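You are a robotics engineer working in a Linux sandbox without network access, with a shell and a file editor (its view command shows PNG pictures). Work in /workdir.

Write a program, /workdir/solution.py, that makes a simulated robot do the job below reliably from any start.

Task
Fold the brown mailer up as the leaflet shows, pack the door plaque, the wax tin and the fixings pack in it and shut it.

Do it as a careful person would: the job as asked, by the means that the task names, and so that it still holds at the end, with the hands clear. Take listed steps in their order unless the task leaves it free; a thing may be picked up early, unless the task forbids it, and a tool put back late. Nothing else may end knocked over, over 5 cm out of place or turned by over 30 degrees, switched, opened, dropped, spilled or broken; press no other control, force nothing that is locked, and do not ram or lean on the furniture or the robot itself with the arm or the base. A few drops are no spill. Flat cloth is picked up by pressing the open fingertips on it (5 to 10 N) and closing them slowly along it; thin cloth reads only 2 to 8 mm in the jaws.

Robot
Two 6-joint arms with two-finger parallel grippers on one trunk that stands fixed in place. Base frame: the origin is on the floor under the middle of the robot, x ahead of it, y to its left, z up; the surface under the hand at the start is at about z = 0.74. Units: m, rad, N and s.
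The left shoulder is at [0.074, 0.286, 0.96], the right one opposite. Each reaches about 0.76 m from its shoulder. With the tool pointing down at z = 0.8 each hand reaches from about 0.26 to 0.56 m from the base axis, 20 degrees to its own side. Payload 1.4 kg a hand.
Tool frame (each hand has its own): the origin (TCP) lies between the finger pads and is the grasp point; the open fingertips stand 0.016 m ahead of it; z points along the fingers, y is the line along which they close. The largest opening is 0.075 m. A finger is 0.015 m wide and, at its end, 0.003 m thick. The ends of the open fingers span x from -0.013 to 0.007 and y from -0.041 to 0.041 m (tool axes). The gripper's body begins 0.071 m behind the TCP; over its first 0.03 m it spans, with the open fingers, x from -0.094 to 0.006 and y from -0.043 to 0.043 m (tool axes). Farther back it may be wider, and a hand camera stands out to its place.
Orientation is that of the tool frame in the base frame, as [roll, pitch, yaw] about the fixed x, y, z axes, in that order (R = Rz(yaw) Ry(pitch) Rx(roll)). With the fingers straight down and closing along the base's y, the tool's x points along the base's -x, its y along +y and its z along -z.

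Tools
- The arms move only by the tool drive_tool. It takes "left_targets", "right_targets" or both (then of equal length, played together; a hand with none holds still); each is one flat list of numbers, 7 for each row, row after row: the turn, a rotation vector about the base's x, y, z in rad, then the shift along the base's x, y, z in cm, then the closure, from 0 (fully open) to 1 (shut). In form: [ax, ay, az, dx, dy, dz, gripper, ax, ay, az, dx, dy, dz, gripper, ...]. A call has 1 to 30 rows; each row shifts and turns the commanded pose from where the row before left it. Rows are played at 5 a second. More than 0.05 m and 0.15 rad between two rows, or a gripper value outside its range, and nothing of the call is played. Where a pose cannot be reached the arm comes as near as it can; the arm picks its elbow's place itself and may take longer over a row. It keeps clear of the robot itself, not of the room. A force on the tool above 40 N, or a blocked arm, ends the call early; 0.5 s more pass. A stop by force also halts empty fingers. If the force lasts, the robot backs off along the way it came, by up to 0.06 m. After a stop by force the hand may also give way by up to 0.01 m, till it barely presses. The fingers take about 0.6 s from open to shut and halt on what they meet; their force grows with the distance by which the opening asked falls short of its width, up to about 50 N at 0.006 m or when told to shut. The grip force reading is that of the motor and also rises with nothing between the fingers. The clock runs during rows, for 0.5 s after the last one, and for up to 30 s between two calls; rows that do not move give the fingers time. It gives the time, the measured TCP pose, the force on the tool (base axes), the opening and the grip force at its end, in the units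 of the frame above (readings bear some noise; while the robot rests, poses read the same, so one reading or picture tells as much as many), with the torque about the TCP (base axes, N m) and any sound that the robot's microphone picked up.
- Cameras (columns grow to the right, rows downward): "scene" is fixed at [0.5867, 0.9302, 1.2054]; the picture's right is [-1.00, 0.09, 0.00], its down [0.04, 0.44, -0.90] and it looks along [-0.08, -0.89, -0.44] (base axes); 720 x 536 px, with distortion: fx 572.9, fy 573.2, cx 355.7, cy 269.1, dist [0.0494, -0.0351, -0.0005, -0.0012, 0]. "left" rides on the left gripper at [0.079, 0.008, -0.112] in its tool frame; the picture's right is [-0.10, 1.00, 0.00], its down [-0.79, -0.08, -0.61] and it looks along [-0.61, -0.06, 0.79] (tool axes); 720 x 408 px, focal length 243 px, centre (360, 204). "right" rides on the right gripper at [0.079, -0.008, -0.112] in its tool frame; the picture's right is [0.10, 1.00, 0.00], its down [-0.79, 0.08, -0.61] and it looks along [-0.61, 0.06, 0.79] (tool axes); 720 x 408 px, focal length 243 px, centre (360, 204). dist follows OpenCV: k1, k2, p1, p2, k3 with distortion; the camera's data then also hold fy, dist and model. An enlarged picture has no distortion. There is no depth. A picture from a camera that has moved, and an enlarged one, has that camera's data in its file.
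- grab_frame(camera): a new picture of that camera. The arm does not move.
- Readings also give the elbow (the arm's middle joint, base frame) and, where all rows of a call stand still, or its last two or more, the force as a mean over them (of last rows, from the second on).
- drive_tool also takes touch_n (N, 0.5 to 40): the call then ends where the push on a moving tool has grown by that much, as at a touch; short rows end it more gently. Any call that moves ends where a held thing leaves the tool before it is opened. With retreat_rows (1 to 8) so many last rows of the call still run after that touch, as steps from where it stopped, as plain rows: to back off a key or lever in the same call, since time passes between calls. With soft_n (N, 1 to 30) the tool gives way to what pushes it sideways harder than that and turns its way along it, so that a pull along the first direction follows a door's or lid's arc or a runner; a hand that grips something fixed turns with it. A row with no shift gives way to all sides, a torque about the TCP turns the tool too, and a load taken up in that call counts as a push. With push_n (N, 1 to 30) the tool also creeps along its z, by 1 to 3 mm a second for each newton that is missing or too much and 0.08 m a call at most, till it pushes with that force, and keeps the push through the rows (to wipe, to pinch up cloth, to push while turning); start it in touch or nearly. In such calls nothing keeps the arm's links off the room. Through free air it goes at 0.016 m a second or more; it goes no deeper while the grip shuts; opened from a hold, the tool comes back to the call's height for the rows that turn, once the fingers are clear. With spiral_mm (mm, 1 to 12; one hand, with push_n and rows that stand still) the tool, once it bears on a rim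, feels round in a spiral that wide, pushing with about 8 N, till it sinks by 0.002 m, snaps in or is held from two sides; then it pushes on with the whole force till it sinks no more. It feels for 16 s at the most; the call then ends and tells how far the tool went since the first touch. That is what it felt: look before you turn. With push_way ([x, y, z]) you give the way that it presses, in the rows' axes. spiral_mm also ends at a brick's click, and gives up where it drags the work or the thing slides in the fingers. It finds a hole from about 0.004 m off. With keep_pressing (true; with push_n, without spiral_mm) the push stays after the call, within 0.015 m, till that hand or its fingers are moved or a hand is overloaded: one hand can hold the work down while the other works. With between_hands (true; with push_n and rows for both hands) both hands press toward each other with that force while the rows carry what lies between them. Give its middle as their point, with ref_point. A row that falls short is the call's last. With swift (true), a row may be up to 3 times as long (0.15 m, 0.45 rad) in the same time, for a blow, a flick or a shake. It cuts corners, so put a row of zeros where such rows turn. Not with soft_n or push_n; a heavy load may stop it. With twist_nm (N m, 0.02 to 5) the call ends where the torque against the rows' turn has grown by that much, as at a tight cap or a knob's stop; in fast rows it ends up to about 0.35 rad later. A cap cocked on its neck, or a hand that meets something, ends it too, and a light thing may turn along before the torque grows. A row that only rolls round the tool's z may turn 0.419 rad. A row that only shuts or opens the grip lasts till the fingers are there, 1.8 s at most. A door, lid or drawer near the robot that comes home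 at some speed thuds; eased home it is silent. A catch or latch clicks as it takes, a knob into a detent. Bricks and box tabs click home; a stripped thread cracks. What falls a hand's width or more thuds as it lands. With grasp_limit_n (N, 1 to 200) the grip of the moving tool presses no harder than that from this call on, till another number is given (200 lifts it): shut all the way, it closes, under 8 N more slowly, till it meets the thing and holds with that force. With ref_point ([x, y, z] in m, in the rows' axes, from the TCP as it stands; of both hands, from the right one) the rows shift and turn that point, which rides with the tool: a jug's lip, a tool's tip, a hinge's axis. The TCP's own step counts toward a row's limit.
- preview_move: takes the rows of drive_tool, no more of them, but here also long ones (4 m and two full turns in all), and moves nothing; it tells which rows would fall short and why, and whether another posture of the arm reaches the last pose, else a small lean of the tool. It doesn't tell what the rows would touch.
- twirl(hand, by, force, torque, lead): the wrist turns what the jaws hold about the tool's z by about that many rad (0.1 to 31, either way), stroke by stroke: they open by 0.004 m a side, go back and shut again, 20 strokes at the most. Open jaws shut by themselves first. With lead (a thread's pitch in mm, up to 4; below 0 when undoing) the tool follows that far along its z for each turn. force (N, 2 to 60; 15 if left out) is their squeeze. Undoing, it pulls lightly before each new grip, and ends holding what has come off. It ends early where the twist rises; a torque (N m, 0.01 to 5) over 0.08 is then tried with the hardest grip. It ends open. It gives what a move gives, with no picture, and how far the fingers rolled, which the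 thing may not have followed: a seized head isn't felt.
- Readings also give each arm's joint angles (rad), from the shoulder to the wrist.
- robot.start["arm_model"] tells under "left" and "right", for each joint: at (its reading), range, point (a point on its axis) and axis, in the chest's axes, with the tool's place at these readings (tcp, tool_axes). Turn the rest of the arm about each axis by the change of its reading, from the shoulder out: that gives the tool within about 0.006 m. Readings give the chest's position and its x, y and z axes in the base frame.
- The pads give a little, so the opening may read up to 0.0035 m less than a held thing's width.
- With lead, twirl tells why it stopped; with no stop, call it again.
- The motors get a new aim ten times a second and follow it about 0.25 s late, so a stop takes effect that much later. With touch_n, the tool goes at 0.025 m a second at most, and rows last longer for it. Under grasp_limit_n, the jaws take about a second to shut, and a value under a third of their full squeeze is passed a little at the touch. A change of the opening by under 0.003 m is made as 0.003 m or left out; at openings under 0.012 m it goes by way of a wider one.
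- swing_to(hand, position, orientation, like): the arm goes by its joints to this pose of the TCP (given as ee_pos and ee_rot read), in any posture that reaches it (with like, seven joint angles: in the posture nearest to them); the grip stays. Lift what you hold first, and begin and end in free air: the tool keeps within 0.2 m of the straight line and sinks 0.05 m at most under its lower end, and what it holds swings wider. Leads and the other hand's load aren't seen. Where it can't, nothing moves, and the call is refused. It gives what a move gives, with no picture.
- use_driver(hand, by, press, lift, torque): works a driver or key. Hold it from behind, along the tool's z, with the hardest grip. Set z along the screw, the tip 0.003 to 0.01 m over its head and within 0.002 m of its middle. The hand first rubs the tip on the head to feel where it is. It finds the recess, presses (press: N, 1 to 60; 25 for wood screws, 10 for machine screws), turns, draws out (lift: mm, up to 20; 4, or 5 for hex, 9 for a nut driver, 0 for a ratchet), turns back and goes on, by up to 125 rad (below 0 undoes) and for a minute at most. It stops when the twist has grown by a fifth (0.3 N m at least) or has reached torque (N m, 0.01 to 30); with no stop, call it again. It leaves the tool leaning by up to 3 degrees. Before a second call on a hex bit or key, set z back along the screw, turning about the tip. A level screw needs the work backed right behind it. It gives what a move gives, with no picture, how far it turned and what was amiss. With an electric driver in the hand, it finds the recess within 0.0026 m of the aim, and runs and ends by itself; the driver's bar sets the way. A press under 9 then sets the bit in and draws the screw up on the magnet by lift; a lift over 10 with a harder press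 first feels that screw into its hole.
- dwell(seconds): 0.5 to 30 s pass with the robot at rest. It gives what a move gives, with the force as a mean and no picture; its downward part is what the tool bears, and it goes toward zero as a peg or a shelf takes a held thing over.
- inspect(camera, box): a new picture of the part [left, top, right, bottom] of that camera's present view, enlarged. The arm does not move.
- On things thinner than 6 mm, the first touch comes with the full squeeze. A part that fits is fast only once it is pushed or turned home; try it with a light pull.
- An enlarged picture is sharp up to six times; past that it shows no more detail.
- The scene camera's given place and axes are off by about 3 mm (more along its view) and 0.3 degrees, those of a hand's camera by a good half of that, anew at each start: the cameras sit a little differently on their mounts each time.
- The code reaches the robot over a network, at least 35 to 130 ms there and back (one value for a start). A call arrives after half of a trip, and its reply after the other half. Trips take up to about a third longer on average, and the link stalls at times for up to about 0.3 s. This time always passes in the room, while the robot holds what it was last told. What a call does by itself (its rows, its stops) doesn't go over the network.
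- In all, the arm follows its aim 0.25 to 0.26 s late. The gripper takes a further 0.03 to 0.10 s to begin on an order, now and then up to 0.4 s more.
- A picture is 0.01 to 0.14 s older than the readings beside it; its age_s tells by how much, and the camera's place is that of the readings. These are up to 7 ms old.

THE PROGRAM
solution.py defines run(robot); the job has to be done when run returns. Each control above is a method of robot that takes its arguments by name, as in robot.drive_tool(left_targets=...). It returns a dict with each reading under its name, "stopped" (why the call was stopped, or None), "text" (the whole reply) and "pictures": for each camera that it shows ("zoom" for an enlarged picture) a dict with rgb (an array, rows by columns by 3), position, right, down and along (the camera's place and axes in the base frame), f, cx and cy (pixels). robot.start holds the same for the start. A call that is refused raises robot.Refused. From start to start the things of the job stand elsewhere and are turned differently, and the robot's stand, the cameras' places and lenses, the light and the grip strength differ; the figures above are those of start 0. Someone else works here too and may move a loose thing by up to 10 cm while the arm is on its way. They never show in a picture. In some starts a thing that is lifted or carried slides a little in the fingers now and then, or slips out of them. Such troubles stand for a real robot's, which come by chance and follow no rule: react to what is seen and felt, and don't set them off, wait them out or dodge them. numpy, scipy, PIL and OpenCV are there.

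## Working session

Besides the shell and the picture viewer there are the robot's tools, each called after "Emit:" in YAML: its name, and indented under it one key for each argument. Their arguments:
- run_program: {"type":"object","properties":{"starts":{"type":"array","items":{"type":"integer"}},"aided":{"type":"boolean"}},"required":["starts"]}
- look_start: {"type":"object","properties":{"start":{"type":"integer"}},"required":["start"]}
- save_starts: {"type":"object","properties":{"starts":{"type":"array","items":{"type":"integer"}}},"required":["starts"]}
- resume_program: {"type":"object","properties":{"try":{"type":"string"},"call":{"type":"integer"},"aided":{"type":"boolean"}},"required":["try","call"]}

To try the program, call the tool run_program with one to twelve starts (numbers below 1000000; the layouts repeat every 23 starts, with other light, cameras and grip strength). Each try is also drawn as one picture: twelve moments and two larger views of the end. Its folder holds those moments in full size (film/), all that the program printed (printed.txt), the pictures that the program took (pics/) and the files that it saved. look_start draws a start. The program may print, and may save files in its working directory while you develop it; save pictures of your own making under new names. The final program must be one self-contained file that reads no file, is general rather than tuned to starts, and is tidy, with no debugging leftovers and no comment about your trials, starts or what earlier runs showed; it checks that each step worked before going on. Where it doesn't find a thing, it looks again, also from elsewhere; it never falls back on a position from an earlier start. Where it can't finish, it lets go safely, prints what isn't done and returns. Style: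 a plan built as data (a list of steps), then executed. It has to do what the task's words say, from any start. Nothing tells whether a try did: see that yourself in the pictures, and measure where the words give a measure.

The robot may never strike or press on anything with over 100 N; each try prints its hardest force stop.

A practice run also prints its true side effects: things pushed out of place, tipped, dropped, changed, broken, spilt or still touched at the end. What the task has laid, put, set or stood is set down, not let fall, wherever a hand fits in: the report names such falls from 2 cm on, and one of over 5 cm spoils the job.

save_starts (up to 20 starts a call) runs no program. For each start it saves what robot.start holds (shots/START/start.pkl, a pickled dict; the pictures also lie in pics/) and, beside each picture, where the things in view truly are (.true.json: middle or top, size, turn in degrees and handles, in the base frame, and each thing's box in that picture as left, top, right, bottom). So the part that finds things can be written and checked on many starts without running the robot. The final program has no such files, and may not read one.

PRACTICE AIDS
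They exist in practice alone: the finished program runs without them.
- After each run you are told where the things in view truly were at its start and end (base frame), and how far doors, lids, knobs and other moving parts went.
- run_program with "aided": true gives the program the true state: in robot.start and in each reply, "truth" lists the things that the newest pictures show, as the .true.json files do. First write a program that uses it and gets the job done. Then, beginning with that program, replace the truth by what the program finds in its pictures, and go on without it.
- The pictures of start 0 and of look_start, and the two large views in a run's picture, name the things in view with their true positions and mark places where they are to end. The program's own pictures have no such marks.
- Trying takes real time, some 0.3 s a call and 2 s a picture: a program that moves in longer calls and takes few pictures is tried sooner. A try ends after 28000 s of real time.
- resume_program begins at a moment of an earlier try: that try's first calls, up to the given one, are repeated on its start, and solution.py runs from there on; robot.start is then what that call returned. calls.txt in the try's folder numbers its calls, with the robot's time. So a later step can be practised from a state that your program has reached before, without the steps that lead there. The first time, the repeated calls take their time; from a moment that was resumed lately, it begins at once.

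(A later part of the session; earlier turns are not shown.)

```bash
cd /workdir && cat dev/steps.py
```

```text
HOME = {"left": np.array([0.30, 0.50, 0.97]), "right": np.array([0.32, -0.24, 0.97])}


def grip_for(gap):
    return float(np.clip(1 - gap / OPEN, 0, 1))


class Job:
    def __init__(self, robot):
        self.body = Body(robot)
        self.mailer = None

    def fly(self, hand, tip, axes, grip=1):
        self.body.obstacles = self.mailer.slabs()
        self.body.fly(hand, tip, axes, grip)

    def home(self, *hands):
        for hand in hands:
            out = unit((HOME[hand] - self.body.arms[hand].points[0]) * [1, 1, 0])
            self.fly(hand, HOME[hand], frame(0.2 * out - UP, -out))

    def press(self, hand, point, axes, force=14, grip=1, above=0.02):
        """Pin the card to the table."""
        body, tip = self.body, self.mailer.at([*point, HALF_CARD])
        self.fly(hand, tip + UP * above, axes, grip)
        body.settle(hand, within=0.002)
        body.move(**{hand: [Way(tip + UP * 0.001, step=0.007), Way(force=-UP * force / 3), Way(force=-UP * force)]})

    def feel_table(self, hand):
        """Set the fingertips lightly on the table and tell where they read then."""
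        arm = self.body.arms[hand]
        self.body.move(**{hand: [Way(np.r_[arm.pose(arm.aim)[0][:2], TABLE], step=0.004), Way(force=-UP * 2.5), Way()]})
        self.note("table", hand)
        return np.r_[arm.pose(arm.aim)[0][:2], arm.pose()[0][2]]

    def let_go(self, hand, way=(0, 0, 0.04)):
        arm = self.body.arms[hand]
        self.body.move(**{hand: [Way(force=np.zeros(3)), Way(arm.pose(arm.aim)[0] + way)]})

    def easy(self, hand, tip):
        """Tool axes that the arm takes at this place without strain: upright near by, leaning farther out."""
        out = (tip - self.body.arms[hand].points[0]) * [1, 1, 0]
        slant = np.interp(np.linalg.norm(out), [0.40, 0.48, 0.58, 0.66], [0, 0.25, 0.6, 0.95])
        return frame(unit(out) * np.sin(slant) - UP * np.cos(slant), -out - UP * 0.1)

    def drag(self, hand, point, places, force=12):
        """Press a fingertip on the card and draw it through these places."""
        tip = self.mailer.at([*point, HALF_CARD])
        self.press(hand, point, self.easy(hand, tip), force=force)
        ways = []
        for place in places:
            place = np.r_[place[:2], tip[2]]
            pull = (unit(place - tip) * 0.45 - UP) * force
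            ways += [Way(force=pull)] * (not ways) + [Way(place, self.easy(hand, place), force=pull, step=0.016)]
            tip = place
        self.body.move(**{hand: ways + [Way(force=-UP * force)]})
        self.note("dragged", hand)
        self.let_go(hand, (0, 0, 0.025))

    def shift(self, x, y):
        """Slide the flat blank without turning it; the card follows the finger only in part."""
        m = self.mailer
        way = np.r_[[x, y] - m.centre[:2], 0]
        way *= min(1.35, 0.17 / np.linalg.norm(way))
        point = np.array([-20, 30]) - (m.axes.T @ way)[:2] * 150
        self.drag("left", point, [m.at([*point, 0]) + way], force=12)

    def swivel(self, by):
        """Turn the flat blank by drawing its left wing round the point on which its weight lets it pivot."""
        m = self.mailer
        point, pivot = ((-108, 243) if by > 0 else (-145, 205)), m.at([90, -40, 0])
        arm = m.at([*point, 0]) - pivot
        by = np.clip(by * 1.35, -12, 22)
        self.drag("left", point, [pivot + turn(UP * np.radians(a)) @ arm for a in np.linspace(0, by, 4)[1:]], force=8)

    def lay_out(self, x, y, yaw):
        for _ in range(20):
            self.look()
            m = self.mailer
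            by = yaw - m.yaw
            goal = np.array([np.interp(m.yaw, [-60, -35], [0.35, x + 0.01]), np.interp(m.yaw, [-60, -35], [0.29, y])]) if abs(by) > 3 else np.array([x, y])
            off = np.linalg.norm(goal - m.centre[:2])
            if off > (0.045 if abs(by) > 3 else 0.008):
                self.shift(*goal)
            elif abs(by) > 3:
                self.swivel(by)
            else:
                return

    def raise_back(self):
        """Bend the flat lid up by the tuck's edge with the tip of an open finger, till its crease takes a set."""
        body, m = self.body, self.mailer
        out = m.along([0, 1, 0])
        axes = frame(-UP - 0.1 * out, m.along([-1, 0, 0]))
        across = axes[:, 1] * np.sign(axes[:, 1] @ out) * OPEN / 2

        def stance(part, effort=1.0, down=0.0):
            back, lid, tuck, slant = [np.interp(part, [0, 1, 2], [0, *values]) for values in ((6, 1), (14, 32), (8, 8.5), (0.23, 0.26))]
            bent = m.bent({"back": back, "lid": lid, "tuck": tuck})
            force = bent.along([0, -1, slant], "tuck") * np.interp(part, [0.2, 1], [7, 10.5]) * effort - UP * down
            return Way(bent.at([-60, 336, -1.2], "tuck") - across, axes, force=np.r_[force, cross(across, force)],
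                       step=np.interp(part, [0.04, 0.2, 0.6], [0.001, 0.003, 0.006]))

        self.press("right", (40, -25), m.tool(92, 36, -90), force=18)
        self.note("hold", "right")
        first = stance(0)
        self.fly("left", first.tip + out * 0.011 + UP * 0.016, axes, 0)
        body.settle("left")
        body.move(left=[Way(first.tip + out * 0.011, step=0.003), Way(force=-UP * 2), Way()])
        self.note("down", "left")
        body.move(left=[Way(first.tip, step=0.003)] + [stance(0, effort, 2.5) for effort in np.linspace(0, 1, 5)] + [Way()])
        self.note("in", "left")
        body.move(left=[stance(0, down=1.2), stance(0)] + [stance(part) for part in (0.04, 0.2, 0.6, 1)])
        self.note("yield", "left")
        body.move(left=[stance(part) for part in (1.5, 2)])
        self.note("up", "left")
        body.take(body.robot.dwell(seconds=4))
        self.note("held", "left", "right")
        rest = stance(0.6, 0)
        body.move(left=[stance(1, 0.6), rest, Way(rest.tip + out * 0.02), Way(rest.tip + out * 0.02 + UP * 0.03)])
        self.look()
        self.note("free", "left")

    def stand_back(self):
        body, m = self.body, self.mailer

        def axes(angle):
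            return m.tool(np.interp(angle, [10, 85], [-10, -35]), 26, -90)

        start = m.angles["back"]
        if m.at([0, 305, 0], "tuck")[2] < TABLE + 0.016:
            raise Trouble("the lid lies flat")
        self.fly("left", m.at([-107, 305, -12], "tuck"), axes(start))
        body.move(left=[Way(m.at([-72, 305, -12], "tuck"))])
        self.mailer = m.bent({"lid": 30, "tuck": 2})
        body.move(left=[Way(m.bent({"lid": 22}).at([-72, 305, -5], "tuck"), force=UP)] +
                  self.arc("back", "tuck", (-72, 305, -5), (15, 30, 45, 60, 75, 90), axes, 0.3, step=0.016))
        self.note("up", "left")
        body.take(body.robot.dwell(seconds=3))
        self.mailer = m.bent({"lid": 14})
        ways = self.arc("back", "tuck", (-72, 305, -5), (85, 65, 42), axes, 0, step=0.02)
        body.move(left=ways + [Way(ways[-1].tip + m.along([-0.03, 0.02, 0]))])
        self.let_go("right")
        self.look()
        self.note("free", "left")

    def overfold(self, hand, wall, point, axes, top, clear=8):
        """Push a standing wall well past upright and hold it there, so that it springs back to nearly upright."""
        body, start = self.body, self.mailer.angles[wall]
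        angles = np.linspace(start + 8, top, int((top - start) / 10) + 1)
        body.move(**{hand: self.arc(wall, wall, point, [start + 2], axes, 0) + self.arc(wall, wall, point, angles, axes, lambda angle: np.interp(angle, [135, 148], [0.3, 0.6]), step=0.008)})
        body.settle(hand, within=0.002)
        self.note("top", hand)
        body.take(body.robot.dwell(seconds=8))
        self.note("held", "left", "right")
        shot(self, "top")
        body.move(**{hand: self.arc(wall, wall, point, np.linspace(top - 10, 0.6 * top - clear, 4), axes, 0)})

    def fold_back(self):
        body, m = self.body, self.mailer

        def axes(angle):
            return m.tool(-70, np.interp(angle, [60, 150], [32, 70]), -80)

        self.press("right", (40, -48), m.tool(92, 33, -90), force=18)
        start, point = m.angles["back"], (0, 130, -4)
        first = m.bent({"back": start - 8}).at(point, "back")
        self.fly("left", first + m.along([-0.02, 0.075, 0.025]), axes(start))
        body.move(left=[Way(first + m.along([-0.01, 0.04, 0.01]), step=0.02), Way(first)])
        self.note("behind", "left")
        self.overfold("left", "back", point, axes, 151)
        self.let_go("left", m.along([-0.01, 0.05, 0.04]))
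        self.let_go("right", m.along([0, -0.03, 0.04]))
        self.look()
        self.note("free", "left")

    def crease_front(self, top=38):
        """Pin the front wall and swing the rest of the box up by its tuck, so that the front crease takes a set."""
        body, m = self.body, self.mailer

        def stance(angle, height=314, pull=1.0):
            reared = m.tipped((0, -66.4, 0), m.along([np.radians(angle), 0, 0]))
            axes = reared.axes @ m.axes.T @ turn(m.along([np.radians(m.angles["back"] + m.angles["lid"] - 90), 0, 0])) @ m.tool(0, 48, 0)
            return Way(reared.at([-5, height, 0], "tuck"), axes, force=reared.along(UP) * pull * np.interp(angle, [0, 14], [0, 2.8]))

        self.press("right", (40, -85), m.tool(92, 36, -90), force=14)
        first = stance(0, 360)
        self.fly("left", first.tip, first.axes, 0.2)
        body.move(left=[stance(0), Way(grip=1)], options={"grasp_limit_n": 20})
        self.note("grasp", "left", "right")
        body.move(left=[stance(angle) for angle in np.linspace(0, top, 5)[1:]])
        body.take(body.robot.dwell(seconds=4))
        self.note("reared", "left", "right")
        shot(self, "reared", (0, 0, 100), 0.5)
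        body.move(left=[stance(angle, pull=0.3) for angle in (top * 0.8, top * 0.6)])
        self.let_go("right", m.along([0, -0.05, 0.04]))
        body.move(left=[stance(angle, pull=0.2) for angle in np.linspace(top * 0.6, 0, 3)[1:]] + [Way(grip=0.4), stance(0, 365)])
        self.look()
        self.note("free", "left", "right")

    def stand_front(self):
        body, m, point = self.body, self.mailer, (55, -122, -4)

        def axes(angle):
            return m.tool(95, np.interp(angle, [60, 138], [29, 48]), 90)

        if m.angles["front"] < 10:
            raise Trouble("the front wall lies flat")
        self.press("left", (-40, 8), m.tool(15, 82, 15), force=22, above=0.03)
        self.note("hold", "left")
        self.fly("right", m.at([55, -152, 16]), axes(0))
        low = self.feel_table("right") + UP * 0.006
        body.move(right=[Way(low, force=np.zeros(3)), Way(low + m.along([0, 0.03, 0]), step=0.008)])
        self.note("under", "right")
        self.overfold("right", "front", point, axes, 136)
        self.let_go("right", m.along([0, -0.05, 0.03]))
        self.let_go("left", m.along([-0.02, -0.01, 0.1]))
        self.look()
        self.note("free", "right")

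    def arc(self, hinge, panel, point, angles, axes, moment, step=0.012):
        """Waypoints that keep the fingertips on a point of a panel while a crease folds through these angles."""
        parent, way, crease, _ = PANELS[hinge]
        ways = []
        for k, angle in enumerate(angles):
            m = self.mailer.bent({hinge: angle})
            tip = m.at(point, panel)
            swing = cross(m.along([way[1], -way[0], 0], parent), tip - m.at([way[0] * crease, way[1] * crease, 0], parent))
            ways.append(Way(tip, axes(angle) if callable(axes) else axes, force=swing * (moment(angle) if callable(moment) else moment) / (swing @ swing), step=step))
            ways[-1].fold = {hinge: angle}
        return ways

    def on_front(self, m, height=121, lift=0.0, press=0.0):
        """The holding hand's waypoint on the front wall."""
        _, u, slant = self.holder
        upright = turn(m.along([np.radians(90 - m.angles["front"]), 0, 0]))
        tip = m.at([u, -height, 0], "front") + UP * lift + m.along([0, 0.133 - np.sqrt(0.133 ** 2 - lift ** 2), 0])
        return Way(tip, upright @ m.tool(90 - 90 * np.sign(slant), abs(slant), 0), force=-UP * press, step=0.014)

    def take_front(self, hand, u, slant):
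        """Take the front wall by its top and stand it upright."""
        body, m, self.holder = self.body, self.mailer, (hand, u, slant)
        first = self.on_front(m, 165)
        self.fly(hand, first.tip, first.axes, 0.5)
        body.move(**{hand: [self.on_front(m)]})
        body.settle(hand, within=0.003)
        body.move(**{hand: [Way(grip=1)]}, options={"grasp_limit_n": 40})
        self.mailer = m.bent({"front": 87})
        body.move(**{hand: [self.on_front(self.mailer)]})
        self.note("grasp", hand)

    def slide(self, *places):
        """Slide the box by its front wall through these places."""
        m, ways = self.mailer, []
        for place in places:
            for part in (0.25, 0.5, 0.75, 1):
                x, y, yaw = np.array(place) * part + np.r_[m.centre[:2], m.yaw] * (1 - part)
                ways.append(self.on_front(Mailer((x, y), yaw, m.angles)))
            m = Mailer(place[:2], place[2], m.angles)
        self.mailer = m
        self.body.move(**{self.holder[0]: ways})
        self.note("there", self.holder[0])

    def drop_front(self):
        hand = self.holder[0]
        self.body.move(**{hand: [self.on_front(self.mailer), Way(grip=0.5), Way(), self.on_front(self.mailer, 170)]})
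        self.look()
        self.note("free", hand)

    def raise_side(self, side):
        """Tip the box up by its front wall, slip a finger under the side and push that up."""
        body, m, sign, holder = self.body, self.mailer, SIDES[side], self.holder[0]
        wall, panel, point = side + " outer", side + " inner", (sign * 238, -30, -4)

        def axes(angle):
            return m.tool(90 + sign * np.interp(angle, [0, 90], [78, 85]), np.interp(angle, [0, 90], [30, 42]), sign * 90)

        under = m.at([sign * 238, -30, 9])
        self.fly(side, under + m.along([sign * 0.05, -0.005, 0.015]), axes(0))
        body.move(**{holder: [self.on_front(m, lift=0.025), self.on_front(m, lift=0.05)]})
        body.move(**{side: [Way(under + m.along([sign * 0.03, 0, 0.002])), Way(under)]})
        self.note("under", side, holder)
        shot(self, "under", size=0.6)
        body.move(**{holder: [self.on_front(m, lift=0.025), self.on_front(m), self.on_front(m, press=5)],
                     side: self.arc(wall, panel, point, (5, 8, 10), axes, 0.1)})
        self.note("down", side, holder)
        body.move(**{side: self.arc(wall, panel, point, np.linspace(20, 88, 6), axes, 0.2, step=0.014)})
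        body.take(body.robot.dwell(seconds=6))
        self.note("up", side, holder)
        shot(self, "up", size=0.6)
        ways = self.arc(wall, panel, point, (75, 60, 42), axes, 0, step=0.016)
        body.move(**{side: ways + [Way(ways[-1].tip + m.along([sign * 0.04, 0, 0]))]})
        self.look()
        self.note("free", side)

    def astride(self, side, u, w, grip=None, force=0, dip=90, v=-18):
        m, sign = self.mailer, SIDES[side]
        axes = turn(m.along([np.radians(28), 0, 0])) @ m.tool(90 + 90 * sign, dip, sign * 90)
        return Way(m.at([sign * u, v, w]), axes, grip, -UP * force, step=0.009)

    def roll_over(self, side, gap=0.056):
        """Push the inner wall over the top with one finger, straddle the side, and pinch it shut."""
        body, m, sign = self.body, self.mailer, SIDES[side]
        wall, panel, out = side + " outer", side + " inner", m.along([sign, 0, 0])

        def stance(fold, moment=0.2):
            bent = m.bent({wall: min(90 + fold, 90), side + " top": max(fold, 0)})
            axes = self.astride(side, 0, 0, dip=np.interp(fold, [-45, 0, 80], [42, 62, 90])).axes
            across = axes[:, 1] * np.sign(axes[:, 1] @ out) * gap / 2
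            force = bent.along(UP, panel) * moment / np.interp(fold, [0, 10], [0.124, 0.051])
            return Way(bent.at([sign * 232, -18, -4], panel) + across, axes, force=np.r_[force, cross(-across, force)], step=0.01)

        start = m.angles[wall] - 90
        first = stance(start - 8, 0)
        self.fly(side, first.tip + out * 0.045, first.axes, grip_for(gap))
        body.move(**{side: [first] + [stance(fold) for fold in np.linspace(start + 5, 0, 4)]})
        self.note("upright", side)
        body.move(**{side: [stance(fold) for fold in (10, 25, 40, 55, 70, 82)]})
        self.note("82", side)
        body.move(**{side: [self.astride(side, *way) for way in ((87, 70, None, 3), (86, 50, None, 3), (85, 26, None, 2), (95, 24, grip_for(0.032)))]},
                  options={"grasp_limit_n": 200})
        self.note("32", side)
        body.move(**{side: [self.astride(side, 105, 24, 1)]})
        body.take(body.robot.dwell(seconds=4))
        self.note("shut", side)

    def seat_tabs(self, side):
        body = self.body
        body.move(**{side: [Way(grip=grip_for(0.03)), Way(), Way()]})
        self.note("opened", side)
        self.look()
        body.move(**{side: [self.astride(side, 105, 88, v=-25), Way(grip=grip_for(0.004)), Way(), Way()]})
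        body.settle(side, within=0.002)
        self.note("above", side)
        for force in (5, 12, 20):
            body.move(**{side: [self.astride(side, 105, 74, force=force, v=-22), Way()]})
            self.note("press", side)
        shot(self, "press", size=0.4)
        self.let_go(side)
        self.look()
        self.note("free", side)

    def fold_ear(self, side, wall, early, late, top=128):
        body, m, sign = self.body, self.mailer, SIDES[side]
        ear = f"{side} {wall} ear"

        def stance(angle, moment=0.1):
            upright = np.interp(angle, [30, 100], [m.angles[wall], 84])
            self.mailer = m.bent({wall: upright})
            point = (sign * 151, (1 if wall == "back" else -1) * np.interp(angle, [30, 120], [92, 82]), -4)
            axes = m.tool(*np.add(early, np.subtract(late, early) * max(angle, 0) / top))
            way = self.arc(ear, ear, point, [angle], axes, moment, step=0.009)[0]
            self.mailer = m
            return way

        start = m.angles[ear]
        first = stance(start, 0)
        behind = -unit(m.along(UP, ear) * [1, 1, 0])
        self.fly(side, first.tip + behind * 0.036 + UP * 0.008, first.axes)
        body.move(**{side: [Way(first.tip + behind * 0.015)]})
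        body.settle(side, within=0.002)
        self.note("behind", side)
        body.move(**{side: [first] + [stance(angle) for angle in np.linspace(start + 10, 80, 5)]})
        self.note("half", side)
        body.move(**{side: [stance(angle) for angle in np.linspace(95, top, 4)]})
        body.take(body.robot.dwell(seconds=6))
        self.note("top", side)
        shot(self, ear)
        ways = [stance(angle, 0) for angle in np.linspace(top - 15, 70, 4)]
        body.move(**{side: ways + [Way(ways[-1].tip - ways[-1].axes[:, 2] * 0.03)]})
        self.look()
        self.note("free", side)

    def take_back(self, side):
        """Take a back ear and press it down, which stands the back wall upright."""
        body, m, sign, ear = self.body, self.mailer, SIDES[side], side + " back ear"

        def stance(m, away=0.0, press=0.0):
            z = m.along([-sign * np.cos(0.68), -np.sin(0.68), 0], ear)
            return Way(m.at([sign * 143, 108, 0], ear) - z * away, frame(z, m.along([0, -1, 0], ear)), force=-UP * press, step=0.009)

        first = stance(m, 0.045)
        self.fly(side, first.tip, first.axes, 0.55)
        body.move(**{side: [stance(m)]})
        body.settle(side, within=0.003)
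        body.move(**{side: [Way(grip=1)]}, options={"grasp_limit_n": 40})
        self.note("ear", side)
        self.mailer = m.bent({"back": 90, ear: 91})
        body.move(**{side: [stance(m.bent({"back": 80, ear: 91})), stance(self.mailer, press=3), stance(self.mailer, press=10)]})
        self.note("pressed", side)
        return stance(self.mailer, 0.05)

    def lean_lid(self, top=-38):
        """Bend the lid back, out of the way of the sides."""
        body, m, point = self.body, self.mailer, (-55, 232, 4)
        start, axes = m.angles["lid"], m.tool(80, 40, 0)
        first = m.bent({"lid": start + 12}).at(point, "lid")
        self.fly("left", first + m.along([0, -0.02, 0.01]), axes)
        body.move(left=[Way(first)] + self.arc("lid", "lid", point, np.linspace(start - 4, top, 4), axes, -0.25))
        body.take(body.robot.dwell(seconds=4))
        self.note("leant", "left", "right")
        body.move(left=self.arc("lid", "lid", point, (top / 2, 0, 15), axes, 0, step=0.02))
        self.look()
        self.note("free", "left")

    def right_back(self):
        """Hook a finger over the tuck and draw the back wall upright."""
        body, m = self.body, self.mailer

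        def stance(angle, height=312):
            return Way(m.bent({"back": angle}).at([-50, height, -14], "tuck"), m.tool(78, np.interp(angle, [55, 95], [56, 68]), 0), step=0.02)

        start = m.angles["back"] - 3
        first = stance(start, 355)
        self.fly("left", first.tip, first.axes)
        body.move(left=[stance(angle) for angle in np.linspace(start, 94, 4)])
        self.note("drawn", "left")
        body.move(left=[stance(82), stance(74), stance(74, 360)])
        self.look()
        self.note("free", "left")
```

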